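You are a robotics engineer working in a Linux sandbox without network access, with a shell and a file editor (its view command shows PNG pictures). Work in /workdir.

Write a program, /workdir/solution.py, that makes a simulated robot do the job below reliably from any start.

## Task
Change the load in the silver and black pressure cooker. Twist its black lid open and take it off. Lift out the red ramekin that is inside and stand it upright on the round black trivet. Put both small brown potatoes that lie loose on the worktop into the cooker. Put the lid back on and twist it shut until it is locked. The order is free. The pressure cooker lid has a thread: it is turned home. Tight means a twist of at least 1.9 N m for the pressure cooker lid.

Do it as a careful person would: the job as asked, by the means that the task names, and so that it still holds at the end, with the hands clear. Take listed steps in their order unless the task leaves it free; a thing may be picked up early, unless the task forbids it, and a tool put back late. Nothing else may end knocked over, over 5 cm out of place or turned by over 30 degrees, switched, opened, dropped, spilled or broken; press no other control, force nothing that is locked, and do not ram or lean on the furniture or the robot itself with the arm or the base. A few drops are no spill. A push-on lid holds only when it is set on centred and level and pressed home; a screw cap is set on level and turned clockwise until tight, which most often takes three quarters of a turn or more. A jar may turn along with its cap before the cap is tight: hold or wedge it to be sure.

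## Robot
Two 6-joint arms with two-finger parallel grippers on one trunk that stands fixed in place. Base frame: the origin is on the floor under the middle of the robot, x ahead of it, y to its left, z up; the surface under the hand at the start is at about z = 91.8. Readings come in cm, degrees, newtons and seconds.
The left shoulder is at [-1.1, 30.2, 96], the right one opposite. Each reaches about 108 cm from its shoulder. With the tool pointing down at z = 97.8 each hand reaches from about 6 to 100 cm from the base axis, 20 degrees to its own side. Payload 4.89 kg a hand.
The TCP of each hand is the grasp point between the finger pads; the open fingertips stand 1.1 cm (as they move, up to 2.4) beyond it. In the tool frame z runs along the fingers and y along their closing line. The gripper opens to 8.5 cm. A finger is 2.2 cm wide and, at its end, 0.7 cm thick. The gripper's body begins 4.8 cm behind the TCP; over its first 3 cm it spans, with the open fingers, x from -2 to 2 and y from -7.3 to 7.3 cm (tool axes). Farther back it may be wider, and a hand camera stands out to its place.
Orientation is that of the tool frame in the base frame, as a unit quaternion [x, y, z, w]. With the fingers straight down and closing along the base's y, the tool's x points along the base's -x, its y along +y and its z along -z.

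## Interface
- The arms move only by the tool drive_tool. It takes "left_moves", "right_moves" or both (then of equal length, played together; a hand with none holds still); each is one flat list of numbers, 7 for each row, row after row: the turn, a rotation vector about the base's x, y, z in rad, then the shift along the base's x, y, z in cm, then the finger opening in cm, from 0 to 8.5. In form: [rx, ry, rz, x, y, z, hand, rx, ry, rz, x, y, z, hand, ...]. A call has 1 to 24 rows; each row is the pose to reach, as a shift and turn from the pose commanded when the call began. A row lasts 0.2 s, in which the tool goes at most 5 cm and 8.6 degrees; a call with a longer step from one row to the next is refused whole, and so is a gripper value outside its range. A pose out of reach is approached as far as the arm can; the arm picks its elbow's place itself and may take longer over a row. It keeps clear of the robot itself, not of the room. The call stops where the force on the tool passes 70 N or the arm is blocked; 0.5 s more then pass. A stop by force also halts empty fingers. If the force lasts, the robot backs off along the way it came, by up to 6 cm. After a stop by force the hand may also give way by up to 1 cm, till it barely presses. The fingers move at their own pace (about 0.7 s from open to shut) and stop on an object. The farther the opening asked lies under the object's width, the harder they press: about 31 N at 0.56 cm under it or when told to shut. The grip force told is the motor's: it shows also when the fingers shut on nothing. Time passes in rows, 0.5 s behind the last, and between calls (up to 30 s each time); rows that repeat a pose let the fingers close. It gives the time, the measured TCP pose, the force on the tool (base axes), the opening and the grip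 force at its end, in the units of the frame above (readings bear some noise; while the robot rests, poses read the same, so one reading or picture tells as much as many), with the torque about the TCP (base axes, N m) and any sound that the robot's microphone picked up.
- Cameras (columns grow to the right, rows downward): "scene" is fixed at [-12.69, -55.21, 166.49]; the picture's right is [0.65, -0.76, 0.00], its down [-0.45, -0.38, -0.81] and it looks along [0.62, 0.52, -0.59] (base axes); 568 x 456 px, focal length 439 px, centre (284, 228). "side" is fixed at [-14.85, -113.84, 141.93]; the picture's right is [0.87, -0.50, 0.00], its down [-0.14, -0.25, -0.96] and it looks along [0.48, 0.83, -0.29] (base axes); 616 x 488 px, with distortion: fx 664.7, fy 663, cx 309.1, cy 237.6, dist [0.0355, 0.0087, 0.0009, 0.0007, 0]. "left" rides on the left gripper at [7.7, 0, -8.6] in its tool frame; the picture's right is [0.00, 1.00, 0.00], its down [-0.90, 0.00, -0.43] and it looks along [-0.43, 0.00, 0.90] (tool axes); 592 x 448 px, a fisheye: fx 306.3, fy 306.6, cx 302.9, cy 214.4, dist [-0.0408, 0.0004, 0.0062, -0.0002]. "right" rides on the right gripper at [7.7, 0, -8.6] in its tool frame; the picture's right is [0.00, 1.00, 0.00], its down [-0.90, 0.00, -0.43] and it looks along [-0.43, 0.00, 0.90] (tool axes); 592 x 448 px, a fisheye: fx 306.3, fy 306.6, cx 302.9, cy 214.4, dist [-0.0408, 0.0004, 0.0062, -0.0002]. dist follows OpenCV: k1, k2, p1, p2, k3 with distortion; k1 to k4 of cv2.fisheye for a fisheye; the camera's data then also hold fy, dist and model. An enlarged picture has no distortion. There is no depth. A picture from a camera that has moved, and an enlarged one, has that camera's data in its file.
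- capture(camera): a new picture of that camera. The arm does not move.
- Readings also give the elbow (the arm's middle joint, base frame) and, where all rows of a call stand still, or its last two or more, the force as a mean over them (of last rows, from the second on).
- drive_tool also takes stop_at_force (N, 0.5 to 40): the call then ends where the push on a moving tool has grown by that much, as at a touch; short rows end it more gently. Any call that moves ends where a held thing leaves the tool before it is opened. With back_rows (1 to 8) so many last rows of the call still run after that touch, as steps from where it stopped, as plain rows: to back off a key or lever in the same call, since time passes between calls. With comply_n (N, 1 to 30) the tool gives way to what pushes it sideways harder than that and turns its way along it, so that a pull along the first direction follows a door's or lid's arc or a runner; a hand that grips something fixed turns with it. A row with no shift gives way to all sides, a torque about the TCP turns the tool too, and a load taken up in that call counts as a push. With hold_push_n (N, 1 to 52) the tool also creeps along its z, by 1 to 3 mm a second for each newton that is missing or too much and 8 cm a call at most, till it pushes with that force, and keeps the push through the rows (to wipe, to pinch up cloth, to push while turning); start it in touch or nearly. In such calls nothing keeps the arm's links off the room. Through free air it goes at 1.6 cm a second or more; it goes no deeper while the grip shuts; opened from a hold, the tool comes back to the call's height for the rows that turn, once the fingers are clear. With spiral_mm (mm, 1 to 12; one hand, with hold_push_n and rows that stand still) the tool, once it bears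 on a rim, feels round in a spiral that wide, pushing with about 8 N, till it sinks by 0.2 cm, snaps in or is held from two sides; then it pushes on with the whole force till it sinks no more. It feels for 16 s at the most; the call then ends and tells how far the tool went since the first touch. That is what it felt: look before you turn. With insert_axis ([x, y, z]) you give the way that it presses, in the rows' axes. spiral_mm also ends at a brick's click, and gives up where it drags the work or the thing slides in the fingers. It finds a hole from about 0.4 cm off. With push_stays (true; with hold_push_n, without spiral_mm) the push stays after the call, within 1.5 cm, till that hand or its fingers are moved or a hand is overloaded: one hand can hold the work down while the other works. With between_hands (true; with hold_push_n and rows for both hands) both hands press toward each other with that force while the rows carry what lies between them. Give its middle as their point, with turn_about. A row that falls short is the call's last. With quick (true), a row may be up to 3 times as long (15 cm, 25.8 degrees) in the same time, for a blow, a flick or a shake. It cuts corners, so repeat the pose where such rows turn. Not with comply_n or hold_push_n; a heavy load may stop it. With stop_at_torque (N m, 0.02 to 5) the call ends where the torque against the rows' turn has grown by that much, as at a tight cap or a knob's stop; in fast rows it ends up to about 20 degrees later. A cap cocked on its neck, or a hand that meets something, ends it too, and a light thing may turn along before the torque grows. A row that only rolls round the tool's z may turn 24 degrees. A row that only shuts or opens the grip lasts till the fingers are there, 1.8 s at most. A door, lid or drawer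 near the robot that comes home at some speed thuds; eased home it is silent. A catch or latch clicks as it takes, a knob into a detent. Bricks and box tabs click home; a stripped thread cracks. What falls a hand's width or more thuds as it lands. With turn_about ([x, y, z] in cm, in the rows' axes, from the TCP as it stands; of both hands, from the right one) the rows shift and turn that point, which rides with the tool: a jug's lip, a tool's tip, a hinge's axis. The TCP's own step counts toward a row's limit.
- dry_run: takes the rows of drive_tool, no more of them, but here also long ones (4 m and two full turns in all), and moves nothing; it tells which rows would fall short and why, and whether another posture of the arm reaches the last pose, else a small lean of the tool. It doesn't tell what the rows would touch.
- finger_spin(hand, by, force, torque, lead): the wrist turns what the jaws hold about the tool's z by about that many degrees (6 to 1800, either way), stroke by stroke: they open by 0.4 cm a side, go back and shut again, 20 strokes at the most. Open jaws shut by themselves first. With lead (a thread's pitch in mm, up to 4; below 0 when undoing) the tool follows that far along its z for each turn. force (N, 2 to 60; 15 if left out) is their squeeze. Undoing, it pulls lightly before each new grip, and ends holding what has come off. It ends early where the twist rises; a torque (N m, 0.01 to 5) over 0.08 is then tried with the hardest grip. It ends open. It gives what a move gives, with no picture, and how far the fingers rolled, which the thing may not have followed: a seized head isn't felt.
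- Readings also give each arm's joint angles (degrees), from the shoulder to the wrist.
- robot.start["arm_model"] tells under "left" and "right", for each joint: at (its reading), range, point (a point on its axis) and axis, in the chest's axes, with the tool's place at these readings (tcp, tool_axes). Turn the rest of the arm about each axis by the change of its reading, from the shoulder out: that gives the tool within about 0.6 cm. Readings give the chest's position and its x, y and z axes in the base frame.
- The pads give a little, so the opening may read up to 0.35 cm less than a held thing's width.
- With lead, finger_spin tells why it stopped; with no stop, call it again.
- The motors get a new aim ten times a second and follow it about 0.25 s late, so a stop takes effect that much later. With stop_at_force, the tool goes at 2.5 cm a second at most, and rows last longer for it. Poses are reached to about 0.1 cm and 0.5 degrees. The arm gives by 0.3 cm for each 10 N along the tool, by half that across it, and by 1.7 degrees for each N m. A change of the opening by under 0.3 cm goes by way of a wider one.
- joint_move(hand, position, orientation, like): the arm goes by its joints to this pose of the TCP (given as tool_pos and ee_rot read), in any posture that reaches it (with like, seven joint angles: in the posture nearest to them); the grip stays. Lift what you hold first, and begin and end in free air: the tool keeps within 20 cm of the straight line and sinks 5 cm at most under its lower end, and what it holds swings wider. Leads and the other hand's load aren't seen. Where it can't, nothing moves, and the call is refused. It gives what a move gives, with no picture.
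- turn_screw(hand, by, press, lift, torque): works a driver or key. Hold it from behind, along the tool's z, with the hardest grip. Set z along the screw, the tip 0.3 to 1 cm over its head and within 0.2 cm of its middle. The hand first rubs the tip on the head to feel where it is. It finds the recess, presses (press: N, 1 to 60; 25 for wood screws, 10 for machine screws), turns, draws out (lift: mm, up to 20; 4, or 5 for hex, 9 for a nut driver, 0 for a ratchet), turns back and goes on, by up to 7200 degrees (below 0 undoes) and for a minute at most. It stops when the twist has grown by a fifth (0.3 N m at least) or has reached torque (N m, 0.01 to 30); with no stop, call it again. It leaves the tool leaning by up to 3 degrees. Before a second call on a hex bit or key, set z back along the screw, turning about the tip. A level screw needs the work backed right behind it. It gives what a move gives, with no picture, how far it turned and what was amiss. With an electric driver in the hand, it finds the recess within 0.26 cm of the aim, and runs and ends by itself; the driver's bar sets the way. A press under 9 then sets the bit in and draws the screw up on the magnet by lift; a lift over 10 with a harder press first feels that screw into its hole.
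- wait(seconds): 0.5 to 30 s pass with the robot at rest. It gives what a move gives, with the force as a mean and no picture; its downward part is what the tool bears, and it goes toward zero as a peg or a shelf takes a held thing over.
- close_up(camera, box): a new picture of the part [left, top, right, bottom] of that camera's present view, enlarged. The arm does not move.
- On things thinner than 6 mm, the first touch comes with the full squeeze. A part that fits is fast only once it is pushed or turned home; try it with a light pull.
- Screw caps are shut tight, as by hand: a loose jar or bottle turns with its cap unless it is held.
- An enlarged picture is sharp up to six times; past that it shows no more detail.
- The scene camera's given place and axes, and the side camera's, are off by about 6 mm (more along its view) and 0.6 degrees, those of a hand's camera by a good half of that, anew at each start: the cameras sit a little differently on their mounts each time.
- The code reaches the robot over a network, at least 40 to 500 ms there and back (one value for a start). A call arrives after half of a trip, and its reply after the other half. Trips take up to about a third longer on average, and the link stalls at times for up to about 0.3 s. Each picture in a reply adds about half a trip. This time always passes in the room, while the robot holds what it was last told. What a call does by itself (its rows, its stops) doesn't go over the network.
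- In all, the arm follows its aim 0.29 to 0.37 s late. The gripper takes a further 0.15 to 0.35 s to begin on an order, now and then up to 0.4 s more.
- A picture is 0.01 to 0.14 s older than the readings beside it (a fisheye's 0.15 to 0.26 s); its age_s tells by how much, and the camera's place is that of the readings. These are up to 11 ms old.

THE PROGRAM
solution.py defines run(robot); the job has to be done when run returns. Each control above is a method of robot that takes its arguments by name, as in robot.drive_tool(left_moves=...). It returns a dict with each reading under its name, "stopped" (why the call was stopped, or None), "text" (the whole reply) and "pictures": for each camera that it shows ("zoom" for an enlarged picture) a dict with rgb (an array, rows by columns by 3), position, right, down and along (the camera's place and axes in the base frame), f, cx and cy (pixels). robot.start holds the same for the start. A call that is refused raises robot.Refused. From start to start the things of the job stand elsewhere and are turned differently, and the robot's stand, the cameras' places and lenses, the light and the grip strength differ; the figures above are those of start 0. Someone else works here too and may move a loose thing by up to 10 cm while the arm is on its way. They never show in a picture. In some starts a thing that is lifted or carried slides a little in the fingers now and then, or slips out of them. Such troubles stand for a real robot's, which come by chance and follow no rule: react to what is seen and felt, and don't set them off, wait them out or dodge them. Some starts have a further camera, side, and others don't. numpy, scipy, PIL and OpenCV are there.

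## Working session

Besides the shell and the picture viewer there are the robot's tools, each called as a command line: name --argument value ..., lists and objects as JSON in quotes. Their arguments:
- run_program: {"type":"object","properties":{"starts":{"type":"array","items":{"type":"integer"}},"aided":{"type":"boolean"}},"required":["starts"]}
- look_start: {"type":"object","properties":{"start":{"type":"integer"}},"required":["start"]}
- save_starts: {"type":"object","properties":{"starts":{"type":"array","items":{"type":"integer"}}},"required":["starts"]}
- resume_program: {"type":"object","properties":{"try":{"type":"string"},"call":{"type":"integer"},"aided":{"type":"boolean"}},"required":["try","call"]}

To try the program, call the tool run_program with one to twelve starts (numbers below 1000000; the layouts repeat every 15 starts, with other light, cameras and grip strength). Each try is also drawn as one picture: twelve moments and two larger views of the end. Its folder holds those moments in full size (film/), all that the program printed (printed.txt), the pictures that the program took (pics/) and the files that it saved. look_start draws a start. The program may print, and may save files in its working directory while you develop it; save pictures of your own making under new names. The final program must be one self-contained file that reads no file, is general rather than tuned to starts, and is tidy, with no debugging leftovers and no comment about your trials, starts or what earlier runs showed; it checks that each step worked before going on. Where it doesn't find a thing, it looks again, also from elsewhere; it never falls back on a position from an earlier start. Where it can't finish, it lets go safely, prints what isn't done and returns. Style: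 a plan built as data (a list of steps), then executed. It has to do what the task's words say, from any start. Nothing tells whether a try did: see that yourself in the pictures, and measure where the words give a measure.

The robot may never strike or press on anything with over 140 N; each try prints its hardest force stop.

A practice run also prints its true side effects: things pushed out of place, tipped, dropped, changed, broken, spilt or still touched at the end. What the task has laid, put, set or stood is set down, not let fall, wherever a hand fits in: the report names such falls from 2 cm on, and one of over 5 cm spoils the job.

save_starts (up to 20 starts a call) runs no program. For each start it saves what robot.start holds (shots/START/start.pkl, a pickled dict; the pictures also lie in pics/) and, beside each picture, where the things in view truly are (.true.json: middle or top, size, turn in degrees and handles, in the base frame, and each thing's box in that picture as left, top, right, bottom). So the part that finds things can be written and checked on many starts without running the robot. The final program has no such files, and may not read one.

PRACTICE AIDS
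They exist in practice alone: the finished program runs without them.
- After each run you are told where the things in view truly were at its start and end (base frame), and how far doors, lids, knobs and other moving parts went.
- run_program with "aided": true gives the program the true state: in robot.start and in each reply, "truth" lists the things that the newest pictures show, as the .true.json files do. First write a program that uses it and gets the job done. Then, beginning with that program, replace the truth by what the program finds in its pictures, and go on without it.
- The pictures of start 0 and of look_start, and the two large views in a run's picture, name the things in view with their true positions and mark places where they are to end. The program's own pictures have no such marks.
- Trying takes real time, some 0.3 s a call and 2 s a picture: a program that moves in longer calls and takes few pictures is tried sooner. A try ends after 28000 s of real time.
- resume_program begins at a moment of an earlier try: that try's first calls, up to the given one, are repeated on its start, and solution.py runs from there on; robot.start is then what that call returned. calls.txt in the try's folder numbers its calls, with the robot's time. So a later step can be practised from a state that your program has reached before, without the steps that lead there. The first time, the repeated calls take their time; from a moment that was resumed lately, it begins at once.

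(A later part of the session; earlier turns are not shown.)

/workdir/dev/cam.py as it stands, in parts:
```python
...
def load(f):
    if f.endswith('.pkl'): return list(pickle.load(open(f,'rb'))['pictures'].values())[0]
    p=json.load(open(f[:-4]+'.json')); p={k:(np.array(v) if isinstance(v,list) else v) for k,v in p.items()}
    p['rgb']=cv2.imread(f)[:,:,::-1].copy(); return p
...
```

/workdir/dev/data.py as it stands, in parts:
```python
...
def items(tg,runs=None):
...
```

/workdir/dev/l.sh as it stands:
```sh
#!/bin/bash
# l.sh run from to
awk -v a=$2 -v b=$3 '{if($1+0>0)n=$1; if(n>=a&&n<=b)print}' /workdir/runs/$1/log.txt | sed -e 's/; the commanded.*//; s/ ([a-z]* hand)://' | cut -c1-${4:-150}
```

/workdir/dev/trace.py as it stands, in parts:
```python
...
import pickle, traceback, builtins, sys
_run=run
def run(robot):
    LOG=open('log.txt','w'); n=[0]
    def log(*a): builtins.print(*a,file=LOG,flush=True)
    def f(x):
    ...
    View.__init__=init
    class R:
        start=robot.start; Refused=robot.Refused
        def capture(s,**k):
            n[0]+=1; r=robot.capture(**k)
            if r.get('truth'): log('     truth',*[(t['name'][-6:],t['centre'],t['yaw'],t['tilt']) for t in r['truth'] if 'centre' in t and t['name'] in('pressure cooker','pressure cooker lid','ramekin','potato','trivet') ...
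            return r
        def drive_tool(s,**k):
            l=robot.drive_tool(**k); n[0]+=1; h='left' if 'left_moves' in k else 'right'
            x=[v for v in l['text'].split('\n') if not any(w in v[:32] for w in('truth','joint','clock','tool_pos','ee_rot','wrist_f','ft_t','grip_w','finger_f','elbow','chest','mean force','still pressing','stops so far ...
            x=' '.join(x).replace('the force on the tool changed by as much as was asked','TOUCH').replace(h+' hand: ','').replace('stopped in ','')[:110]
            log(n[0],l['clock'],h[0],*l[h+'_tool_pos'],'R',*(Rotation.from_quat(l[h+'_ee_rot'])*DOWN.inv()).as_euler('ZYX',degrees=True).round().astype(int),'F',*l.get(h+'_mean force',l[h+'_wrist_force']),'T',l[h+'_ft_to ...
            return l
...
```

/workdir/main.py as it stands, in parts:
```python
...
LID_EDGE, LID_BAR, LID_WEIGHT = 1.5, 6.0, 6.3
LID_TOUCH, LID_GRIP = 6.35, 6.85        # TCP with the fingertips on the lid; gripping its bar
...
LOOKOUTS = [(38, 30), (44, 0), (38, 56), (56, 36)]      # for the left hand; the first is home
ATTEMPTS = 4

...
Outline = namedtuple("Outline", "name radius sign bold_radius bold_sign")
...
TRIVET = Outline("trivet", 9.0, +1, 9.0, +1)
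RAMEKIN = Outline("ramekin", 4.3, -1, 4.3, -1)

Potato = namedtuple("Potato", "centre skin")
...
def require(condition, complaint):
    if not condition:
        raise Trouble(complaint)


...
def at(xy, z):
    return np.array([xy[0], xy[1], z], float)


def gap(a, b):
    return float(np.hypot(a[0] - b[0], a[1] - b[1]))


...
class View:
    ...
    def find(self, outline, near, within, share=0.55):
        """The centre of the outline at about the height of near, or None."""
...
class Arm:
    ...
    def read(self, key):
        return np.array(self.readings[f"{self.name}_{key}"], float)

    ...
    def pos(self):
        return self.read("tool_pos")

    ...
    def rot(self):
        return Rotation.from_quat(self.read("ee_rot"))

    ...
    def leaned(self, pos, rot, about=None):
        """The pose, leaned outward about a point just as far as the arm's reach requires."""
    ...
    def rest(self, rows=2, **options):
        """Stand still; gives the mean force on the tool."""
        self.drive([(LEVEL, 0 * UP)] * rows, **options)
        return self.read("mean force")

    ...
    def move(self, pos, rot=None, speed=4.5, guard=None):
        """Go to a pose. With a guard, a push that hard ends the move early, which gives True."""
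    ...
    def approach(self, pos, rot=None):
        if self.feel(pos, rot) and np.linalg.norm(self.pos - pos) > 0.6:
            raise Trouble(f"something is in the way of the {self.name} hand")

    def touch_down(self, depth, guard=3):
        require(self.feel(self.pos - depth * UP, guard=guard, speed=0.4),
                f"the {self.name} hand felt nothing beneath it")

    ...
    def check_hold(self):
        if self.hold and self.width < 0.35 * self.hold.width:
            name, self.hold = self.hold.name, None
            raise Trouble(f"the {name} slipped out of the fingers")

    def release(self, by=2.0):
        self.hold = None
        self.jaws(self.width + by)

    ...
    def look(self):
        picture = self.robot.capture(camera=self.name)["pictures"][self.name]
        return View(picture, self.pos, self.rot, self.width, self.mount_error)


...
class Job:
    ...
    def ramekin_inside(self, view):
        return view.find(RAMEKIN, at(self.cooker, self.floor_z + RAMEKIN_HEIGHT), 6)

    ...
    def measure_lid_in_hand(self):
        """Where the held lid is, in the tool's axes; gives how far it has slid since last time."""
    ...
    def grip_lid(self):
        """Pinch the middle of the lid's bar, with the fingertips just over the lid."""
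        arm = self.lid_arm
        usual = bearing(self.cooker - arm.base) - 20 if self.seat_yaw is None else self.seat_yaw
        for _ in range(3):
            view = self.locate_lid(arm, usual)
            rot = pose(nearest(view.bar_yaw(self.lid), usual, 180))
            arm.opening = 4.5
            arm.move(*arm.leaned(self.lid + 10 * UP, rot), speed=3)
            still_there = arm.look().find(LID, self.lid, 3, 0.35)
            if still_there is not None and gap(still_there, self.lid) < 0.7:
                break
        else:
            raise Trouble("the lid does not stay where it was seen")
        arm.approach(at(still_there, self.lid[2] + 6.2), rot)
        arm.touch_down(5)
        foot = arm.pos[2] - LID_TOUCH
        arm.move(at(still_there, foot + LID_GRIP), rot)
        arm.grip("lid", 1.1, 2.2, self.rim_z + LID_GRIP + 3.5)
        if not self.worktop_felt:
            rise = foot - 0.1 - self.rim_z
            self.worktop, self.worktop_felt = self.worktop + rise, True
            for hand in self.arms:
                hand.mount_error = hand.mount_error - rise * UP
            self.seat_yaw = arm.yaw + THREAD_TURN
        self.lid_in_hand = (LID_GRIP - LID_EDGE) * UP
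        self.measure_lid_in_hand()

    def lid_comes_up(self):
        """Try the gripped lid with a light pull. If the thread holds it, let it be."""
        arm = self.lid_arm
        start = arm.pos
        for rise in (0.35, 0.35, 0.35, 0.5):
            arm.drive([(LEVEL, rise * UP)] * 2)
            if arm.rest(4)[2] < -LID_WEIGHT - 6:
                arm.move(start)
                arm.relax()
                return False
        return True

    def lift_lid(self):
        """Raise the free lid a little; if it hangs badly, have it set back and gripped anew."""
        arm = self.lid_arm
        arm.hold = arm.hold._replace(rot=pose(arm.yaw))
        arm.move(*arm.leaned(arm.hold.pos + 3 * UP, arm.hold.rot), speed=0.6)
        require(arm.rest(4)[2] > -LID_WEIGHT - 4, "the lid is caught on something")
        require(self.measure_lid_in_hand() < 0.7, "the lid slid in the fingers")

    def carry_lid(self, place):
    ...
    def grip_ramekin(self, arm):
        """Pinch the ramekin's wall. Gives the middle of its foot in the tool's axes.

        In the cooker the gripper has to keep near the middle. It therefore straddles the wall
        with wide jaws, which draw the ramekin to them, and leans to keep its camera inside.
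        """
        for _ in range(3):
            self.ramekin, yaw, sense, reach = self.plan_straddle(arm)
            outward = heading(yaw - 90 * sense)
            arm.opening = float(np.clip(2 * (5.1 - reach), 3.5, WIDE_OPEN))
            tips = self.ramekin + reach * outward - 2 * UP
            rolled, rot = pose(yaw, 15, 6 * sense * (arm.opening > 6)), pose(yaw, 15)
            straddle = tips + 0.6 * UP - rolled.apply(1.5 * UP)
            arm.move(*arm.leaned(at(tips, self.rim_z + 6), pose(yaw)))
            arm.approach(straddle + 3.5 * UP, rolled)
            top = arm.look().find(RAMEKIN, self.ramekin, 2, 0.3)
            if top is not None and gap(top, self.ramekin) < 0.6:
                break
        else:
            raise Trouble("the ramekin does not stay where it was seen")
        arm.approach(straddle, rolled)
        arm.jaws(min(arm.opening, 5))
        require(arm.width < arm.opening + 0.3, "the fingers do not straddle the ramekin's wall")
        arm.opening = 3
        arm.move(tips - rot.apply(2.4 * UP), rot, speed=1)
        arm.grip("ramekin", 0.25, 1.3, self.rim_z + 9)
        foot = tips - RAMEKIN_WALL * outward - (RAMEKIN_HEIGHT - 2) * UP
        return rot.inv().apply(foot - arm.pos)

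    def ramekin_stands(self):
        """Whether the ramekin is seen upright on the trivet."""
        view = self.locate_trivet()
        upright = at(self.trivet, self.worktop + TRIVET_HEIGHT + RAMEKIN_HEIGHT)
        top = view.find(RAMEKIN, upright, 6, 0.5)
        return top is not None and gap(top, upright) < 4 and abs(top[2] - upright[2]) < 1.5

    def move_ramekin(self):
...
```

```bash
cd /workdir && cat > /tmp/p.py <<'E'
s=open('/workdir/main.py').read()
def rep(a,b,n=1):
    global s
    assert s.count(a)==n,(s.count(a),a)
    s=s.replace(a,b)
rep('ATTEMPTS = 4','ATTEMPTS = 6')
rep('''        arm.approach(at(still_there, self.lid[2] + 6.2), rot)
        arm.touch_down(5)
        foot = arm.pos[2] - LID_TOUCH
        arm.move(at(still_there, foot + LID_GRIP), rot)
''','''        arm.approach(at(still_there, self.lid[2] + 6.2), rot)
        self.pinch_bar(still_there, rot)

    def pinch_bar(self, middle, rot):
        """Feel for the lid's top beside the bar, and shut the fingers just over it."""
        arm = self.lid_arm
        arm.touch_down(5)
        foot = arm.pos[2] - LID_TOUCH
        arm.move(at(middle, foot + LID_GRIP), rot)
''')
rep('''        """Pinch the middle of the lid's bar, with the fingertips just over the lid."""
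''','''        """Find the lid and take it by the middle of its bar."""
''')
rep('''            if arm.rest(4)[2] < -LID_WEIGHT - 6:
''','''            pull = -arm.rest(4)[2]
            arm.check_hold()
            if pull > LID_WEIGHT + 6:
''')
rep('''        """Raise the free lid a little; if it hangs badly, have it set back and gripped anew."""''',
'''        """Raise the free lid; if it then hangs badly, have it set back and gripped anew."""''')
rep('''        require(self.measure_lid_in_hand() < 0.7, "the lid slid in the fingers")
''','''        arm.move(*arm.leaned(at(arm.hold.pos, arm.hold.carry_z), arm.hold.rot))
        require(self.measure_lid_in_hand() < 0.8, "the lid slid in the fingers")
''')
rep('''            self.measure_lid_in_hand()
            if gap(arm.pos + arm.rot.apply(self.lid_in_hand), centre) < 0.17:
''','''            self.measure_lid_in_hand()
            if self.lid_in_hand[2] > LID_GRIP - LID_EDGE + 0.5:
                arm.release(3)
                self.pinch_bar(arm.pos, rot)
            if gap(arm.pos + arm.rot.apply(self.lid_in_hand), centre) < 0.17:
''')
rep('''        return top is not None and gap(top, upright) < 4 and abs(top[2] - upright[2]) < 1.5
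''','''        return top is not None and gap(top, upright) < 4
''')
rep('''RAMEKIN = Outline("ramekin", 4.3, -1, 4.3, -1)
''','''RAMEKIN = Outline("ramekin", 4.45, -1, 4.3, -1)
SHADED_RAMEKIN = RAMEKIN._replace(radius=4.3)       # in the cooker its red edge is lost in the dark
''')
rep('view.find(RAMEKIN, at(self.cooker','view.find(SHADED_RAMEKIN, at(self.cooker')
rep('arm.look().find(RAMEKIN, self.ramekin','arm.look().find(SHADED_RAMEKIN, self.ramekin')
open('/workdir/main.py','w').write(s)

s=open('/workdir/dev/trace.py').read()
rep('''        def drive_tool(s,**k):
''','''        def drive_tool(s,**k):
            inject(k)
''')
rep('''    class R:
''','''    tv=[t for t in robot.start.get('truth') or [] if t['name']=='trivet']
    tv=tv and (tv[0].get('top') or tv[0].get('centre'))
    faults=[list(x) for x in FAULTS.get(min(range(15),key=lambda i:gap(LAYOUT[i],tv)),[])] if tv else []
    def inject(k):
        # fault = [held name, calling job method, 'up'|'side', fraction of the move]
        if not faults: return
        fr=sys._getframe(2); arm=fr.f_locals['self']; names=[x.name for x in traceback.extract_stack()]
        name,who,way,part=faults[0]
        rows=np.array(k[arm.name+'_moves']).reshape(-1,7)
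        d=np.hypot(rows[:,3],rows[:,4]) if way=='side' else rows[:,5]
        if arm.hold and arm.hold.name==name and who in names and d[-1]>(12 if way=='side' else 8):
            i=max(int(np.argmax(d>=part*d[-1]))-1,0); rows[i:i+4,6]=arm.hold.width+(0.5 if name!='potato' else 1.2)
            k[arm.name+'_moves']=[float(x) for x in rows.ravel()]; log('!! INJECT',faults.pop(0))
    class R:
''')
rep('''_run=run
''','''_run=run
LAYOUT=[(0,0)]*15
for i,p in {10:(51.3,37.2),7:(53.1,45),2:(54,34.4),3:(45.1,44.1),4:(49.8,36.4),5:(45.9,21.6),6:(50.8,24.7),8:(50.7,31.9),9:(47.6,45.2),11:(47.2,34.9),12:(57.3,37.5),13:(47.6,28.6),14:(50.85,40.4),1:(54,35.85),0:L0}.items(): LAYOUT[i]=p
''')
open('/workdir/dev/trace.py','w').write(s)
E
./py /tmp/p.py; grep -h -o '"name": "trivet"[^}]*' shots/0/pics/*scene*.true.json | head -2; ./py -c "
import json,glob
for t in json.load(open(glob.glob('shots/0/**/*scene*.true.json',recursive=True)[0])):
    if 'trivet' in str(t): print(t)
" | cut -c1-300; grep -E "find ramekin .* 2 0.30" runs/015_*/log.txt | cut -c5-120
```

```text
"name": "trivet", "top": [44.7, 35.5, 93.6], "size": [12.2, 12.2], "yaw": -172.0
"name": "trivet", "centre": [44.7, 35.5, 92.7], "size": [18.0, 18.0, 1.8], "yaw": -172.0, "tilt": 0, "foot_top_z": [91.8, 93.6], "box": [139, 206, 204, 247]
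/015_start22/log.txt:   . find ramekin (69.86 -0.01 99.66) 2 0.30 -> (69.93 -0.20 99.44)  
/015_start25/log.txt:   . find ramekin (64.97 5.11 99.55) 2 0.30 -> (64.97 4.88 99.36)  
/015_start32/log.txt:   . find ramekin (64.84 -0.11 99.65) 2 0.30 -> None  
/015_start32/log.txt:   . find ramekin (68.97 -0.49 99.72) 2 0.30 -> (69.17 -0.44 99.50)  
/015_start32/log.txt:   . find ramekin (53.54 33.98 98.92) 2 0.30 -> (53.52 34.02 98.70)  
/015_start32/log.txt:   . find ramekin (53.41 33.97 99.71) 2 0.30 -> (53.64 34.01 98.76)  
/015_start33/log.txt:   . find ramekin (60.01 -4.90 99.80) 2 0.30 -> (59.90 -5.05 99.42)  
/015_start34/log.txt:   . find ramekin (59.97 -0.04 99.66) 2 0.30 -> (61.18 1.19 100.58)  
/015_start34/log.txt:   . find ramekin (58.54 -2.66 99.87) 2 0.30 -> (58.64 -2.74 99.44)  
/015_start35/log.txt:   . find ramekin (59.92 -5.06 99.44) 2 0.30 -> (59.80 -5.09 99.34)  
/015_start36/log.txt:   . find ramekin (65.05 0.13 99.93) 2 0.30 -> (65.04 -0.03 99.45)  
/015_start37/log.txt:   . find ramekin (70.14 0.01 100.00) 2 0.30 -> (70.00 -0.05 99.50)  
/015_start38/log.txt:   . find ramekin (64.99 5.11 99.83) 2 0.30 -> (64.98 4.99 99.52)  
/015_start38/log.txt:   . find ramekin (50.35 31.76 99.71) 2 0.30 -> (50.65 31.63 98.70)  
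/015_start39/log.txt:   . find ramekin (59.94 4.96 99.64) 2 0.30 -> (59.84 4.91 99.41)  
/015_start40/log.txt:   . find ramekin (64.91 4.93 99.45) 2 0.30 -> (64.77 4.88 99.34)  
/015_start41/log.txt:   . find ramekin (59.93 0.13 99.56) 2 0.30 -> (59.80 -0.03 99.38)  
```

```bash
cd /workdir && sed -i 's/0:L0}/0:(44.7,35.5)}/' dev/trace.py && cat > dev/faults.py <<'E'

FAULTS={0:[('lid','lay_lid_aside','side',.25)],1:[('lid','lay_lid_aside','side',.5)],2:[('lid','lay_lid_aside','side',.75)],
3:[('lid','close_cooker','side',.3)],4:[('lid','close_cooker','side',.5)],5:[('lid','close_cooker','side',.9)],
6:[('ramekin','move_ramekin','up',.5)],7:[('ramekin','move_ramekin','up',.95)],8:[('ramekin','move_ramekin','side',.35)],
9:[('ramekin','move_ramekin','side',.6)],10:[('ramekin','move_ramekin','side',.95)],11:[('potato','load_potato','side',.4),('potato','load_potato','side',.95)]}
E
cat > mk <<'E'
#!/bin/bash
# mk [faults]
cd /workdir; cat main.py dev/trace.py > solution.py
if [ -n "$1" ]; then cat dev/faults.py >> solution.py; else echo "FAULTS={}" >> solution.py; fi
python -c "import ast;ast.parse(open('solution.py').read())"
E
./mk f
```

```text
(no output)
```

run_program --starts '[0,1,2,3,4,5,6,7,8,9,10,11]' --aided true

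```text
start 0: the program ran to its end; ended at 848 s after 443 calls; force stops 0; side effects: none; picture: runs/016_start0/film.png
truly, at the start (base frame, cm): pressure cooker middle [60.0, 0.0, 100.0], turned -90.0 degrees; trivet top [44.7, 35.5, 93.6], turned -172.0 degrees; potato middle [56.1, -44.2, 93.5], turned -10.0 degrees; potato middle [49.9, -34.3, 93.9], turned 61.0 degrees; pressure cooker lid middle [60.0, 0.0, 111.9], turned -90.0 degrees; cooker cook key middle [49.0, 2.3, 96.2], slid to -0.0 (shut 0.0, open 0.2); cooker off key middle [49.0, -2.3, 96.2], slid to -0.0 (shut 0.0, open 0.2); pressure cooker cord middle [64.0, -23.9, 94.7]; pressure cooker plug middle [67.0, -27.0, 92.9], turned -90.0 degrees; trivet middle [44.7, 35.5, 92.7], turned -172.0 degrees
truly, at the end (base frame, cm): pressure cooker middle [60.0, 0.0, 100.0], turned -90.0 degrees; ramekin middle [60.0, 0.0, 97.1], turned -90.0 degrees; trivet top [44.7, 35.5, 93.6], turned -172.0 degrees; potato middle [56.1, -44.2, 93.5], turned -10.0 degrees; potato middle [49.9, -34.3, 93.9], turned 61.0 degrees; trivet middle [44.7, 35.5, 92.7], turned -172.0 degrees; pressure cooker lid middle [57.9, 34.8, 95.5], turned 48.0 degrees; pressure cooker cord middle [64.0, -23.9, 94.7]; cooker off key middle [49.0, -2.3, 96.2], slid to -0.0 (shut 0.0, open 0.2); cooker cook key middle [49.0, 2.3, 96.2], slid to -0.0 (shut 0.0, open 0.2)
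truly, parts that move: cooker cook key slides from 0 (shut) to 2 (open) mm: -0 at the start, -0 to -0 on the way, -0 at the end; cooker off key slides from 0 (shut) to 2 (open) mm: -0 at the start, -0 to -0 on the way, -0 at the end; linen drawer slides from 0 (shut) to 400 (open) mm: 0 at the start, 0 to 0 on the way, 0 at the end; corn starch box flap turns from 0 (shut) to 170 (open) degrees: 100 at the start, 100 to 100 on the way, 100 at the end; cutlery drawer slides from 0 (shut) to 400 (open) mm: 0 at the start, 0 to 0 on the way, 0 at the end
44 Trying to twist the lid open and lay it aside: the lid slipped out of the fingers.
124 Trying to twist the lid open and lay it aside: the lid was not found.
198 Trying to twist the lid open and lay it aside: the lid was not found.
280 Trying to twist the lid open and lay it aside: the lid was not found.
364 Trying to twist the lid open and lay it aside: the lid was not found.
442 Trying to twist the lid open and lay it aside: the lid was not found.
443 Not done: twist the lid open and lay it aside; stand the ramekin on the trivet; put the first potato into the cooker; put the second potato into the cooker; put the lid on and twist it tight; see that the ramekin still stands; take the hands clear.

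start 1: the program ran to its end; ended at 573 s after 236 calls; force stops 0; side effects: none; picture: runs/016_start1/film.png
truly, at the start (base frame, cm): pressure cooker middle [65.0, 5.0, 100.0], turned -90.0 degrees; trivet top [53.9, 35.9, 93.6], turned 77.0 degrees; potato middle [63.1, -18.3, 93.5], turned -14.0 degrees; potato middle [52.2, -18.8, 93.9], turned -5.0 degrees; pressure cooker lid middle [65.0, 5.0, 111.9], turned -90.0 degrees; cooker cook key middle [54.0, 7.3, 96.2], slid to -0.0 (shut 0.0, open 0.2); trivet middle [53.9, 35.9, 92.7], turned 77.0 degrees; cooker off key middle [54.0, 2.7, 96.2], slid to -0.0 (shut 0.0, open 0.2)
truly, at the end (base frame, cm): pressure cooker middle [65.0, 5.0, 100.0], turned -90.0 degrees; ramekin middle [54.0, 35.3, 95.9], turned -45.0 degrees; trivet top [54.2, 35.6, 93.6], turned 77.0 degrees; potato middle [65.0, 0.9, 96.5], turned -93.0 degrees; potato middle [64.9, 9.7, 96.9], turned 97.0 degrees; trivet middle [54.2, 35.6, 92.7], turned 77.0 degrees; pressure cooker lid middle [65.0, 5.0, 111.9], turned -89.0 degrees; cooker cook key middle [54.0, 7.3, 96.2], slid to -0.0 (shut 0.0, open 0.2)
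truly, parts that move: cooker cook key slides from 0 (shut) to 2 (open) mm: -0 at the start, -0 to -0 on the way, -0 at the end; cooker off key slides from 0 (shut) to 2 (open) mm: -0 at the start, -0 to -0 on the way, -0 at the end; linen drawer slides from 0 (shut) to 400 (open) mm: 0 at the start, 0 to 0 on the way, 0 at the end; corn starch box flap turns from 0 (shut) to 170 (open) degrees: 100 at the start, 100 to 100 on the way, 100 at the end; cutlery drawer slides from 0 (shut) to 400 (open) mm: 0 at the start, 0 to 0 on the way, 0 at the end; end drawer slides from 0 (shut) to 400 (open) mm: 0 at the start, 0 to 0 on the way, 0 at the end
45 Trying to twist the lid open and lay it aside: the lid slipped out of the fingers.
236 Done: the ramekin is on the trivet and both potatoes are in the locked cooker.

start 2: the program ran to its end; ended at 531 s after 230 calls; force stops 0; side effects: none; picture: runs/016_start2/film.png
truly, at the start (base frame, cm): pressure cooker middle [65.0, 0.0, 100.0], turned -90.0 degrees; trivet top [54.0, 34.4, 93.6], turned 62.0 degrees; potato middle [54.7, -19.8, 93.5], turned -18.0 degrees; potato middle [45.6, -32.6, 93.9], turned -55.0 degrees; pressure cooker lid middle [65.0, 0.0, 111.9], turned -90.0 degrees; cooker off key middle [54.0, -2.3, 96.2], slid to -0.0 (shut 0.0, open 0.2); cooker cook key middle [54.0, 2.3, 96.2], slid to -0.0 (shut 0.0, open 0.2); pressure cooker cord middle [69.0, -23.9, 94.7]
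truly, at the end (base frame, cm): pressure cooker middle [65.0, 0.0, 100.0], turned -90.0 degrees; ramekin middle [53.9, 34.0, 95.9], turned -47.0 degrees; trivet top [54.2, 34.5, 93.6], turned 62.0 degrees; potato middle [64.7, -4.1, 96.5], turned -118.0 degrees; potato middle [65.3, 4.8, 96.9], turned 66.0 degrees; trivet middle [54.2, 34.5, 92.7], turned 62.0 degrees; pressure cooker lid middle [65.0, 0.0, 111.9], turned -90.0 degrees
truly, parts that move: cooker off key slides from 0 (shut) to 2 (open) mm: -0 at the start, -0 to -0 on the way, -0 at the end; cooker cook key slides from 0 (shut) to 2 (open) mm: -0 at the start, -0 to -0 on the way, -0 at the end; linen drawer slides from 0 (shut) to 400 (open) mm: 0 at the start, 0 to 0 on the way, 0 at the end; corn starch box flap turns from 0 (shut) to 170 (open) degrees: 100 at the start, 100 to 100 on the way, 100 at the end; cutlery drawer slides from 0 (shut) to 400 (open) mm: 0 at the start, 0 to 0 on the way, 0 at the end; utensil drawer slides from 0 (shut) to 400 (open) mm: 0 at the start, 0 to 0 on the way, 0 at the end; end drawer slides from 0 (shut) to 400 (open) mm: 0 at the start, 0 to 0 on the way, 0 at the end
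44 Trying to twist the lid open and lay it aside: the lid slipped out of the fingers.
230 Done: the ramekin is on the trivet and both potatoes are in the locked cooker.

start 3: the program ran to its end; ended at 742 s after 325 calls; force stops 0; side effects: none; picture: runs/016_start3/film.png
truly, at the start (base frame, cm): pressure cooker middle [60.0, -5.0, 100.0], turned -90.0 degrees; trivet top [45.1, 44.1, 93.6], turned -103.0 degrees; potato middle [59.0, -29.9, 93.5], turned 115.0 degrees; potato middle [54.9, -51.2, 93.9], turned -115.0 degrees; pressure cooker lid middle [60.0, -5.0, 111.9], turned -90.0 degrees; cooker cook key middle [49.0, -2.7, 96.2], slid to -0.0 (shut 0.0, open 0.2); cooker off key middle [49.0, -7.3, 96.2], slid to -0.0 (shut 0.0, open 0.2)
truly, at the end (base frame, cm): pressure cooker middle [60.0, -5.0, 100.0], turned -90.0 degrees; ramekin middle [44.8, 43.8, 95.9], turned -47.0 degrees; trivet top [45.1, 44.1, 93.6], turned -103.0 degrees; potato middle [60.0, -0.9, 96.5], turned 70.0 degrees; potato middle [60.2, -10.1, 97.2], turned 88.0 degrees; pressure cooker lid middle [59.7, 42.7, 100.8], turned -55.0 degrees; trivet middle [45.1, 44.1, 92.7], turned -103.0 degrees; cooker off key middle [49.0, -7.3, 96.2], slid to -0.0 (shut 0.0, open 0.2); pressure cooker cord middle [64.0, -29.0, 94.7]; cooker cook key middle [49.0, -2.7, 96.2], slid to -0.0 (shut 0.0, open 0.2)
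truly, parts that move: cooker cook key slides from 0 (shut) to 2 (open) mm: -0 at the start, -0 to -0 on the way, -0 at the end; cooker off key slides from 0 (shut) to 2 (open) mm: -0 at the start, -0 to -0 on the way, -0 at the end; linen drawer slides from 0 (shut) to 400 (open) mm: 0 at the start, 0 to 0 on the way, 0 at the end; corn starch box flap turns from 0 (shut) to 170 (open) degrees: 100 at the start, 100 to 100 on the way, 100 at the end; baking soda box flap turns from 0 (shut) to 170 (open) degrees: 84 at the start, 84 to 84 on the way, 84 at the end; utensil drawer slides from 0 (shut) to 400 (open) mm: 0 at the start, 0 to 0 on the way, 0 at the end; cutlery drawer slides from 0 (shut) to 400 (open) mm: 0 at the start, 0 to 0 on the way, 0 at the end; end drawer slides from 0 (shut) to 400 (open) mm: 0 at the start, 0 to 0 on the way, 0 at the end
171 Trying to put the lid on and twist it tight: the lid slipped out of the fingers.
194 Trying to put the lid on and twist it tight: the lid does not stay where it was seen.
213 Trying to put the lid on and twist it tight: the lid does not stay where it was seen.
246 Trying to put the lid on and twist it tight: the lid does not stay where it was seen.
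291 Trying to put the lid on and twist it tight: the lid does not stay where it was seen.
322 Trying to put the lid on and twist it tight: the lid does not stay where it was seen.
325 Not done: put the lid on and twist it tight; see that the ramekin still stands; take the hands clear.

start 4: the program ran to its end; ended at 1235 s after 620 calls; force stops 0; side effects: none; picture: runs/016_start4/film.png
truly, at the start (base frame, cm): pressure cooker middle [60.0, 0.0, 100.0], turned -90.0 degrees; trivet top [49.8, 36.4, 93.6], turned 97.0 degrees; potato middle [41.5, -21.5, 93.5], turned -88.0 degrees; potato middle [43.8, -36.6, 93.9], turned 38.0 degrees; pressure cooker lid middle [60.0, 0.0, 111.9], turned -90.0 degrees; cooker cook key middle [49.0, 2.3, 96.2], slid to -0.0 (shut 0.0, open 0.2); cooker off key middle [49.0, -2.3, 96.2], slid to -0.0 (shut 0.0, open 0.2); trivet middle [49.8, 36.4, 92.7], turned 97.0 degrees
truly, at the end (base frame, cm): pressure cooker middle [60.0, 0.0, 100.0], turned -90.0 degrees; ramekin middle [50.0, 36.0, 95.9], turned -50.0 degrees; trivet top [49.8, 36.4, 93.6], turned 97.0 degrees; potato middle [60.0, -4.6, 96.5], turned -140.0 degrees; potato middle [60.0, 5.0, 96.9], turned 95.0 degrees; pressure cooker lid middle [58.7, 32.5, 100.1], turned -54.0 degrees; trivet middle [49.8, 36.4, 92.7], turned 97.0 degrees; pressure cooker cord middle [64.0, -23.9, 94.7]; cooker off key middle [49.0, -2.3, 96.2], slid to -0.0 (shut 0.0, open 0.2); cooker cook key middle [49.0, 2.3, 96.2], slid to -0.0 (shut 0.0, open 0.2)
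truly, parts that move: cooker cook key slides from 0 (shut) to 2 (open) mm: -0 at the start, -0 to -0 on the way, -0 at the end; cooker off key slides from 0 (shut) to 2 (open) mm: -0 at the start, -0 to -0 on the way, -0 at the end; linen drawer slides from 0 (shut) to 400 (open) mm: 0 at the start, 0 to 0 on the way, 0 at the end; corn starch box flap turns from 0 (shut) to 170 (open) degrees: 100 at the start, 100 to 100 on the way, 100 at the end; cutlery drawer slides from 0 (shut) to 400 (open) mm: 0 at the start, 0 to 0 on the way, 0 at the end; utensil drawer slides from 0 (shut) to 400 (open) mm: 0 at the start, 0 to 0 on the way, 0 at the end; end drawer slides from 0 (shut) to 400 (open) mm: 0 at the start, 0 to 0 on the way, 0 at the end
168 Trying to put the lid on and twist it tight: the lid slipped out of the fingers.
254 Trying to put the lid on and twist it tight: the lid was not found.
347 Trying to put the lid on and twist it tight: the lid was not found.
436 Trying to put the lid on and twist it tight: the lid was not found.
524 Trying to put the lid on and twist it tight: the lid was not found.
619 Trying to put the lid on and twist it tight: the lid was not found.
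620 Not done: put the lid on and twist it tight; see that the ramekin still stands; take the hands clear.

start 5: the program ran to its end; ended at 486 s after 229 calls; force stops 0; side effects: none; picture: runs/016_start5/film.png
truly, at the start (base frame, cm): pressure cooker middle [60.0, -5.0, 100.0], turned -90.0 degrees; trivet top [45.9, 21.6, 93.6], turned -4.0 degrees; potato middle [58.2, -27.0, 93.5], turned -117.0 degrees; potato middle [40.8, -47.8, 93.9], turned -63.0 degrees; pressure cooker lid middle [60.0, -5.0, 111.9], turned -90.0 degrees; cooker cook key middle [49.0, -2.7, 96.2], slid to -0.0 (shut 0.0, open 0.2); cooker off key middle [49.0, -7.3, 96.2], slid to -0.0 (shut 0.0, open 0.2); trivet middle [45.9, 21.6, 92.7], turned -4.0 degrees
truly, at the end (base frame, cm): pressure cooker middle [60.0, -5.0, 100.0], turned -90.0 degrees; ramekin middle [45.8, 21.3, 95.9], turned -35.0 degrees; trivet top [45.9, 21.6, 93.6], turned -4.0 degrees; potato middle [60.0, -0.7, 96.5], turned -113.0 degrees; potato middle [60.0, -9.4, 96.9], turned -178.0 degrees; trivet middle [45.9, 21.6, 92.7], turned -4.0 degrees; pressure cooker lid middle [60.0, -5.0, 111.9], turned -90.0 degrees; cooker off key middle [49.0, -7.2, 96.2], slid to -0.0 (shut 0.0, open 0.2); pressure cooker cord middle [64.0, -28.9, 94.7]; cooker cook key middle [49.0, -2.7, 96.2], slid to -0.0 (shut 0.0, open 0.2)
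truly, parts that move: cooker cook key slides from 0 (shut) to 2 (open) mm: -0 at the start, -0 to -0 on the way, -0 at the end; cooker off key slides from 0 (shut) to 2 (open) mm: -0 at the start, -0 to -0 on the way, -0 at the end; linen drawer slides from 0 (shut) to 400 (open) mm: 0 at the start, 0 to 0 on the way, 0 at the end; corn starch box flap turns from 0 (shut) to 170 (open) degrees: 100 at the start, 100 to 100 on the way, 100 at the end; cutlery drawer slides from 0 (shut) to 400 (open) mm: 0 at the start, 0 to 0 on the way, 0 at the end; utensil drawer slides from 0 (shut) to 400 (open) mm: 0 at the start, 0 to 0 on the way, 0 at the end; end drawer slides from 0 (shut) to 400 (open) mm: 0 at the start, 0 to 0 on the way, 0 at the end
168 Trying to put the lid on and twist it tight: the lid slipped out of the fingers.
229 Done: the ramekin is on the trivet and both potatoes are in the locked cooker.

start 6: the program ran to its end; ended at 546 s after 243 calls; force stops 0; side effects: none; picture: runs/016_start6/film.png
truly, at the start (base frame, cm): pressure cooker middle [65.0, 0.0, 100.0], turned -90.0 degrees; trivet top [50.8, 24.7, 93.6], turned 116.0 degrees; potato middle [57.6, -39.7, 93.5], turned 163.0 degrees; potato middle [69.8, -20.0, 93.9], turned -107.0 degrees; pressure cooker lid middle [65.0, 0.0, 111.9], turned -90.0 degrees; cooker off key middle [54.0, -2.3, 96.2], slid to -0.0 (shut 0.0, open 0.2); cooker cook key middle [54.0, 2.3, 96.2], slid to -0.0 (shut 0.0, open 0.2); pressure cooker cord middle [70.1, -22.8, 95.1]; trivet middle [50.8, 24.7, 92.7], turned 116.0 degrees
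truly, at the end (base frame, cm): pressure cooker middle [65.0, 0.0, 100.0], turned -90.0 degrees; ramekin middle [50.6, 24.4, 95.9], turned -110.0 degrees; trivet top [50.8, 24.7, 93.6], turned 116.0 degrees; potato middle [65.0, 4.6, 96.5], turned -111.0 degrees; potato middle [64.8, -4.4, 96.9], turned 119.0 degrees; trivet middle [50.8, 24.7, 92.7], turned 116.0 degrees; pressure cooker lid middle [65.0, 0.0, 111.9], turned -90.0 degrees
truly, parts that move: cooker off key slides from 0 (shut) to 2 (open) mm: -0 at the start, -0 to -0 on the way, -0 at the end; cooker cook key slides from 0 (shut) to 2 (open) mm: -0 at the start, -0 to -0 on the way, -0 at the end; linen drawer slides from 0 (shut) to 400 (open) mm: 0 at the start, 0 to 0 on the way, 0 at the end; corn starch box flap turns from 0 (shut) to 170 (open) degrees: 100 at the start, 100 to 100 on the way, 100 at the end; cutlery drawer slides from 0 (shut) to 400 (open) mm: 0 at the start, 0 to 0 on the way, 0 at the end; utensil drawer slides from 0 (shut) to 400 (open) mm: 0 at the start, 0 to 0 on the way, 0 at the end; end drawer slides from 0 (shut) to 400 (open) mm: 0 at the start, 0 to 0 on the way, 0 at the end
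71 Trying to stand the ramekin on the trivet: the ramekin slipped out of the fingers.
87 Trying to stand the ramekin on the trivet: the ramekin slipped out of the fingers.
243 Done: the ramekin is on the trivet and both potatoes are in the locked cooker.

start 7: the program ran to its end; ended at 514 s after 230 calls; force stops 0; side effects: none; picture: runs/016_start7/film.png
truly, at the start (base frame, cm): pressure cooker middle [70.0, 0.0, 100.0], turned -90.0 degrees; trivet top [53.1, 45.0, 93.6], turned -95.0 degrees; potato middle [78.1, -16.5, 93.9], turned 76.0 degrees; potato middle [65.3, -24.9, 93.9], turned -146.0 degrees; pressure cooker lid middle [70.0, 0.0, 111.9], turned -90.0 degrees; cooker off key middle [59.0, -2.3, 96.2], slid to -0.0 (shut 0.0, open 0.2)
truly, at the end (base frame, cm): pressure cooker middle [70.0, 0.0, 100.0], turned -90.0 degrees; ramekin middle [53.0, 45.0, 95.9], turned -47.0 degrees; trivet top [53.1, 45.0, 93.6], turned -95.0 degrees; potato middle [69.5, -4.6, 96.5], turned -35.0 degrees; potato middle [69.9, 4.2, 96.9], turned -96.0 degrees; trivet middle [53.1, 45.0, 92.7], turned -95.0 degrees
truly, parts that move: cooker off key slides from 0 (shut) to 2 (open) mm: -0 at the start, -0 to -0 on the way, -0 at the end; cooker cook key slides from 0 (shut) to 2 (open) mm: -0 at the start, -0 to -0 on the way, -0 at the end; linen drawer slides from 0 (shut) to 400 (open) mm: 0 at the start, 0 to 0 on the way, 0 at the end; corn starch box flap turns from 0 (shut) to 170 (open) degrees: 100 at the start, 100 to 100 on the way, 100 at the end; baking soda box flap turns from 0 (shut) to 170 (open) degrees: 84 at the start, 84 to 84 on the way, 84 at the end; cutlery drawer slides from 0 (shut) to 400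 (open) mm: 0 at the start, 0 to 0 on the way, 0 at the end; utensil drawer slides from 0 (shut) to 400 (open) mm: 0 at the start, 0 to 0 on the way, 0 at the end; end drawer slides from 0 (shut) to 400 (open) mm: 0 at the start, 0 to 0 on the way, 0 at the end
79 Trying to stand the ramekin on the trivet: the ramekin slipped out of the fingers.
230 Done: the ramekin is on the trivet and both potatoes are in the locked cooker.

start 8: the program ran to its end; ended at 415 s after 164 calls; force stops 0; side effects: dip ramekin tipped; dip ramekin was dropped, not set down; ramekin was let fall 17 cm into its place; picture: runs/016_start8/film.png
truly, at the start (base frame, cm): pressure cooker middle [65.0, 5.0, 100.0], turned -90.0 degrees; trivet top [50.7, 31.9, 93.6], turned -7.0 degrees; potato middle [60.6, -21.5, 93.5], turned -78.0 degrees; potato middle [50.3, -14.1, 93.9], turned -18.0 degrees; pressure cooker lid middle [65.0, 5.0, 111.9], turned -90.0 degrees; cooker cook key middle [54.0, 7.3, 96.2], slid to -0.0 (shut 0.0, open 0.2); cooker off key middle [54.0, 2.7, 96.2], slid to -0.0 (shut 0.0, open 0.2); trivet middle [50.7, 31.9, 92.7], turned -7.0 degrees
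truly, at the end (base frame, cm): pressure cooker middle [65.0, 5.0, 100.0], turned -90.0 degrees; ramekin middle [62.6, 0.9, 97.1], turned 111.0 degrees; trivet top [50.7, 31.9, 93.6], turned -7.0 degrees; potato middle [60.6, -21.5, 93.5], turned -78.0 degrees; potato middle [50.3, -14.1, 93.9], turned -18.0 degrees; trivet middle [50.7, 31.9, 92.7], turned -7.0 degrees; cooker cook key middle [54.0, 7.3, 96.2], slid to -0.0 (shut 0.0, open 0.2)
truly, parts that move: cooker cook key slides from 0 (shut) to 2 (open) mm: -0 at the start, -0 to -0 on the way, -0 at the end; cooker off key slides from 0 (shut) to 2 (open) mm: -0 at the start, -0 to -0 on the way, -0 at the end; linen drawer slides from 0 (shut) to 400 (open) mm: 0 at the start, 0 to 0 on the way, 0 at the end; corn starch box flap turns from 0 (shut) to 170 (open) degrees: 100 at the start, 100 to 100 on the way, 100 at the end; cutlery drawer slides from 0 (shut) to 400 (open) mm: 0 at the start, 0 to 0 on the way, 0 at the end; utensil drawer slides from 0 (shut) to 400 (open) mm: 0 at the start, 0 to 0 on the way, 0 at the end
72 Trying to stand the ramekin on the trivet: the ramekin slipped out of the fingers.
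97 Trying to stand the ramekin on the trivet: something is in the way of the left hand.
122 Trying to stand the ramekin on the trivet: the ramekin does not stay where it was seen.
135 Trying to stand the ramekin on the trivet: something is in the way of the left hand.
148 Trying to stand the ramekin on the trivet: something is in the way of the left hand.
161 Trying to stand the ramekin on the trivet: something is in the way of the left hand.
164 Not done: stand the ramekin on the trivet; put the first potato into the cooker; put the second potato into the cooker; put the lid on and twist it tight; see that the ramekin still stands; take the hands clear.

start 9: the program ran to its end; ended at 404 s after 202 calls; force stops 1, the hardest at 70 N; side effects: dip ramekin was dropped, not set down; ramekin was let fall 20 cm into its place; picture: runs/016_start9/film.png
truly, at the start (base frame, cm): pressure cooker middle [60.0, 5.0, 100.0], turned -90.0 degrees; trivet top [47.6, 45.2, 93.6], turned -47.0 degrees; potato middle [39.7, -10.7, 93.5], turned 169.0 degrees; potato middle [52.4, -52.5, 93.9], turned 121.0 degrees; pressure cooker lid middle [60.0, 5.0, 111.9], turned -90.0 degrees; cooker cook key middle [49.0, 7.3, 96.2], slid to -0.0 (shut 0.0, open 0.2); cooker off key middle [49.0, 2.7, 96.2], slid to -0.0 (shut 0.0, open 0.2)
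truly, at the end (base frame, cm): pressure cooker middle [60.0, 5.0, 100.0], turned -90.0 degrees; ramekin middle [48.5, 28.0, 94.1], turned -92.0 degrees; trivet top [47.6, 45.2, 93.6], turned -47.0 degrees; potato middle [39.7, -10.7, 93.5], turned 169.0 degrees; potato middle [52.4, -52.5, 93.9], turned 121.0 degrees; trivet middle [47.6, 45.2, 92.7], turned -47.0 degrees; cooker cook key middle [49.0, 7.2, 96.2], slid to -0.0 (shut 0.0, open 0.2); cooker off key middle [49.0, 2.7, 96.2], slid to -0.0 (shut 0.0, open 0.2); pressure cooker cord middle [64.0, -18.9, 94.7]
truly, parts that move: cooker cook key slides from 0 (shut) to 2 (open) mm: -0 at the start, -0 to -0 on the way, -0 at the end; cooker off key slides from 0 (shut) to 2 (open) mm: -0 at the start, -0 to -0 on the way, -0 at the end; linen drawer slides from 0 (shut) to 400 (open) mm: 0 at the start, 0 to 0 on the way, 0 at the end; corn starch box flap turns from 0 (shut) to 170 (open) degrees: 100 at the start, 100 to 100 on the way, 100 at the end; baking soda box flap turns from 0 (shut) to 170 (open) degrees: 84 at the start, 84 to 84 on the way, 84 at the end; cutlery drawer slides from 0 (shut) to 400 (open) mm: 0 at the start, 0 to 0 on the way, 0 at the end; utensil drawer slides from 0 (shut) to 400 (open) mm: 0 at the start, 0 to 0 on the way, 0 at the end
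74 Trying to stand the ramekin on the trivet: the ramekin slipped out of the fingers.
101 Trying to stand the ramekin on the trivet: the left arm was stopped (stopped in row 4 (left hand): the arm was blocked; the commanded pose is now the measured one).
126 Trying to stand the ramekin on the trivet: the left arm was stopped (stopped in row 5 (left hand): the arm was blocked (hand on something outside); the commanded pose is now the measured one).
151 Trying to stand the ramekin on the trivet: the left arm was stopped (stopped in row 4 (left hand): the arm was blocked; the commanded pose is now the measured one).
176 Trying to stand the ramekin on the trivet: the left arm was stopped (stopped in row 5 (left hand): the force on the tool passed its limit at 70 N (the readings are from after the stop); the commanded pose is now the measured one).
201 Trying to stand the ramekin on the trivet: the left arm was stopped (stopped in row 4 (left hand): the arm was blocked; the commanded pose is now the measured one).
202 Not done: stand the ramekin on the trivet; put the first potato into the cooker; put the second potato into the cooker; put the lid on and twist it tight; see that the ramekin still stands; take the hands clear.

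start 10: the program ran to its end; ended at 624 s after 304 calls; force stops 0; side effects: dip ramekin broken; dip ramekin was dropped, not set down; ramekin was let fall 6098 cm into its place; picture: runs/016_start10/film.png
truly, at the start (base frame, cm): pressure cooker middle [65.0, 5.0, 100.0], turned -90.0 degrees; trivet top [51.3, 37.2, 93.6], turned -44.0 degrees; potato middle [45.7, 1.2, 93.5], turned 8.0 degrees; potato middle [45.2, -53.0, 93.9], turned -151.0 degrees; pressure cooker lid middle [65.0, 5.0, 111.9], turned -90.0 degrees; cooker cook key middle [54.0, 7.3, 96.2], slid to -0.0 (shut 0.0, open 0.2); cooker off key middle [54.0, 2.7, 96.2], slid to -0.0 (shut 0.0, open 0.2); trivet middle [51.3, 37.2, 92.7], turned -44.0 degrees
truly, at the end (base frame, cm): pressure cooker middle [65.0, 5.0, 100.0], turned -90.0 degrees; ramekin middle [806.1, -3350.4, -5998.0], turned -91.0 degrees; trivet top [51.3, 37.2, 93.6], turned -44.0 degrees; potato middle [45.7, 1.2, 93.5], turned 8.0 degrees; potato middle [45.2, -53.0, 93.9], turned -151.0 degrees; trivet middle [51.3, 37.2, 92.7], turned -44.0 degrees; cooker cook key middle [54.0, 7.3, 96.2], slid to -0.0 (shut 0.0, open 0.2)
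truly, parts that move: cooker cook key slides from 0 (shut) to 2 (open) mm: -0 at the start, -0 to -0 on the way, -0 at the end; cooker off key slides from 0 (shut) to 2 (open) mm: -0 at the start, -0 to -0 on the way, -0 at the end; linen drawer slides from 0 (shut) to 400 (open) mm: 0 at the start, 0 to 0 on the way, 0 at the end; corn starch box flap turns from 0 (shut) to 170 (open) degrees: 100 at the start, 100 to 100 on the way, 100 at the end; cutlery drawer slides from 0 (shut) to 400 (open) mm: 0 at the start, 0 to 0 on the way, 0 at the end
72 Trying to stand the ramekin on the trivet: the ramekin slipped out of the fingers.
118 Trying to stand the ramekin on the trivet: the ramekin was not found.
166 Trying to stand the ramekin on the trivet: the ramekin was not found.
211 Trying to stand the ramekin on the trivet: the ramekin was not found.
258 Trying to stand the ramekin on the trivet: the ramekin was not found.
303 Trying to stand the ramekin on the trivet: the ramekin was not found.
304 Not done: stand the ramekin on the trivet; put the first potato into the cooker; put the second potato into the cooker; put the lid on and twist it tight; see that the ramekin still stands; take the hands clear.

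start 11: the program ran to its end; ended at 494 s after 216 calls; force stops 0; side effects: potato was dropped, not set down; potato was let fall 18 cm into its place; picture: runs/016_start11/film.png
truly, at the start (base frame, cm): pressure cooker middle [60.0, 0.0, 100.0], turned -90.0 degrees; trivet top [47.2, 34.9, 93.6], turned -123.0 degrees; potato middle [43.2, -45.2, 93.5], turned -79.0 degrees; potato middle [55.3, -31.7, 93.9], turned -26.0 degrees; pressure cooker lid middle [60.0, 0.0, 111.9], turned -90.0 degrees; cooker cook key middle [49.0, 2.3, 96.2], slid to -0.0 (shut 0.0, open 0.2); cooker off key middle [49.0, -2.3, 96.2], slid to -0.0 (shut 0.0, open 0.2); pressure cooker cord middle [64.0, -23.9, 94.7]; pressure cooker plug middle [67.0, -27.0, 92.9], turned -90.0 degrees; trivet middle [47.2, 34.9, 92.7], turned -123.0 degrees
truly, at the end (base frame, cm): pressure cooker middle [60.0, 0.0, 100.0], turned -90.0 degrees; ramekin middle [47.0, 34.5, 95.9], turned -44.0 degrees; trivet top [47.2, 34.9, 93.6], turned -123.0 degrees; potato middle [59.6, -4.3, 96.5], turned 65.0 degrees; potato middle [60.7, 3.8, 96.9], turned -87.0 degrees; trivet middle [47.2, 34.9, 92.7], turned -123.0 degrees; pressure cooker lid middle [60.0, 0.0, 111.9], turned -89.0 degrees; pressure cooker cord middle [64.0, -23.9, 94.7]; cooker cook key middle [49.0, 2.3, 96.2], slid to -0.0 (shut 0.0, open 0.2); cooker off key middle [49.0, -2.2, 96.2], slid to -0.0 (shut 0.0, open 0.2)
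truly, parts that move: cooker cook key slides from 0 (shut) to 2 (open) mm: -0 at the start, -0 to -0 on the way, -0 at the end; cooker off key slides from 0 (shut) to 2 (open) mm: -0 at the start, -0 to -0 on the way, -0 at the end; linen drawer slides from 0 (shut) to 400 (open) mm: 0 at the start, 0 to 0 on the way, 0 at the end; corn starch box flap turns from 0 (shut) to 170 (open) degrees: 100 at the start, 100 to 100 on the way, 100 at the end; cutlery drawer slides from 0 (shut) to 400 (open) mm: 0 at the start, 0 to 0 on the way, 0 at the end; utensil drawer slides from 0 (shut) to 400 (open) mm: 0 at the start, 0 to 0 on the way, 0 at the end; end drawer slides from 0 (shut) to 400 (open) mm: 0 at the start, 0 to 0 on the way, 0 at the end
102 Trying to put the first potato into the cooker: the potato slipped out of the fingers.
121 Trying to put the first potato into the cooker: the potato slipped out of the fingers.
216 Done: the ramekin is on the trivet and both potatoes are in the locked cooker.
```

```bash
cd /workdir && dev/l.sh 016_start9 72 102 150 | grep -v truth | cut -c1-125
```

```text
72 157.0 l 58.75 5.18 104.81 R -120 15 0 F 0.2 -0.03 -2.13 T -0.03 w 0.64 33 
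73 159.4 l 58.81 5.29 117.18 R -120 15 0 F -0.3 -0.12 -1.57 T 0.02 w 0.64 32 
!! INJECT ['ramekin', 'move_ramekin', 'side', 0.6]
74 163.6 l 43.7 43.16 117.59 R -73 15 0 F 0.19 -0.03 -0.14 T 0.01 w 0.02 27 heard: thud
!! Trying to stand the ramekin on the trivet: the ramekin slipped out of the fingers.
== let_go
== move_ramekin
75 165.7 l 43.62 43.21 125.5 R -73 15 0 F -0.15 0.17 0.5 T -0.01 w 0.02 26 
76 170.3 l 48.01 45.05 126.19 R 4 0 0 F 0.17 -0.08 0.03 T -0.02 w 0.02 26 
77 172.5 l 48.01 45.05 126.2 R 4 0 0 F 0.05 -0.18 0.01 T -0.04 w 8.54 0 
   78 look locate look_down
   . find trivet (47.76 45.08 93.27) 18 0.55 -> (47.76 45.08 92.96)  
   . find ramekin (47.76 45.08 98.27) 6 0.50 -> None  
== grip_ramekin left
79 178.4 l 58.46 3.27 125.84 R -118 0 0 F -1.2 -0.9 -0.1 T -0.02 w 8.54 0 
80 180.1 l 58.63 2.62 125.84 R -120 0 0 F -0.31 -0.15 0.32 T 0.0 w 8.54 0 
   81 look locate look_down
   . find open cooker (60.02 4.93 108.37) 18 0.55 -> (60.05 4.96 108.22)  
   . find ramekin (60.05 4.96 99.47) 6 -> None  
82 186.0 l 48.76 44.13 125.89 R 2 0 0 F 0.2 0.1 -0.1 T 0.0 w 8.54 0 
83 187.6 l 48.59 44.83 125.88 R 4 0 0 F 0.07 -0.01 0.4 T -0.02 w 8.54 0 
   84 look locate look_down
   . find ramekin (47.56 44.91 97.47) 18 0.55 -> None  
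85 190.4 l 41.77 34.23 125.76 R -12 0 0 F -0.29 -0.27 0.12 T 0.0 w 8.54 0 
   86 look locate look_down
   . find ramekin (40.89 34.37 97.47) 18 0.55 -> None  
87 193.4 l 37.95 29.95 128.98 R 0 -22 0 F -0.12 0.02 -0.18 T 0.03 w 8.54 0 
   88 look sightings survey
89 196.9 l 61.65 30.49 125.73 R -12 0 0 F -0.04 0.28 0.08 T 0.01 w 8.54 0 
   90 look locate look_down
   . find ramekin (60.90 30.76 97.47) 18 0.55 -> None  
91 199.7 l 55.92 36.12 129.01 R 0 -22 0 F -0.04 0.0 -0.09 T 0.01 w 8.54 0 
   92 look sightings survey
93 202.4 l 64.31 30.92 125.89 R -11 0 0 F -0.14 -0.08 0.35 T 0.0 w 8.54 0 
   94 look locate look_down
   . find ramekin (63.29 31.24 97.47) 18 0.55 -> None  
95 206.8 l 37.92 56.21 128.88 R 0 -22 0 F -0.25 -0.09 0.09 T -0.01 w 8.54 0 
   96 look sightings survey
97 210.9 l 62.26 33.78 125.76 R -8 0 0 F 0.34 0.41 -0.02 T 0.02 w 8.54 0 
   98 look locate look_down
   . find ramekin (61.27 33.90 97.47) 18 0.55 -> None  
99 214.1 l 60.71 51.81 125.84 R 10 0 0 F -0.06 -0.04 0.08 T 0.0 w 8.54 0 
   100 look locate look_down
   . find ramekin (59.90 51.60 97.47) 18 0.55 -> (70.72 54.85 96.87)  
101 215.8 l 63.46 52.58 125.95 R 10 0 0 F 0.6 0.3 -0.8 T -0.02 w 8.54 0 the left wrist leant on something, up to 183 N row 4 
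!! Trying to stand the ramekin on the trivet: the left arm was stopped (stopped in row 4 the arm was blocked
== let_go
== move_ramekin
102 218.4 l 47.71 45.07 125.61 R 4 0 0 F -0.24 -0.19 -0.08 T 0.03 w 8.54 0 the left wrist leant on something, up to 13 N
```

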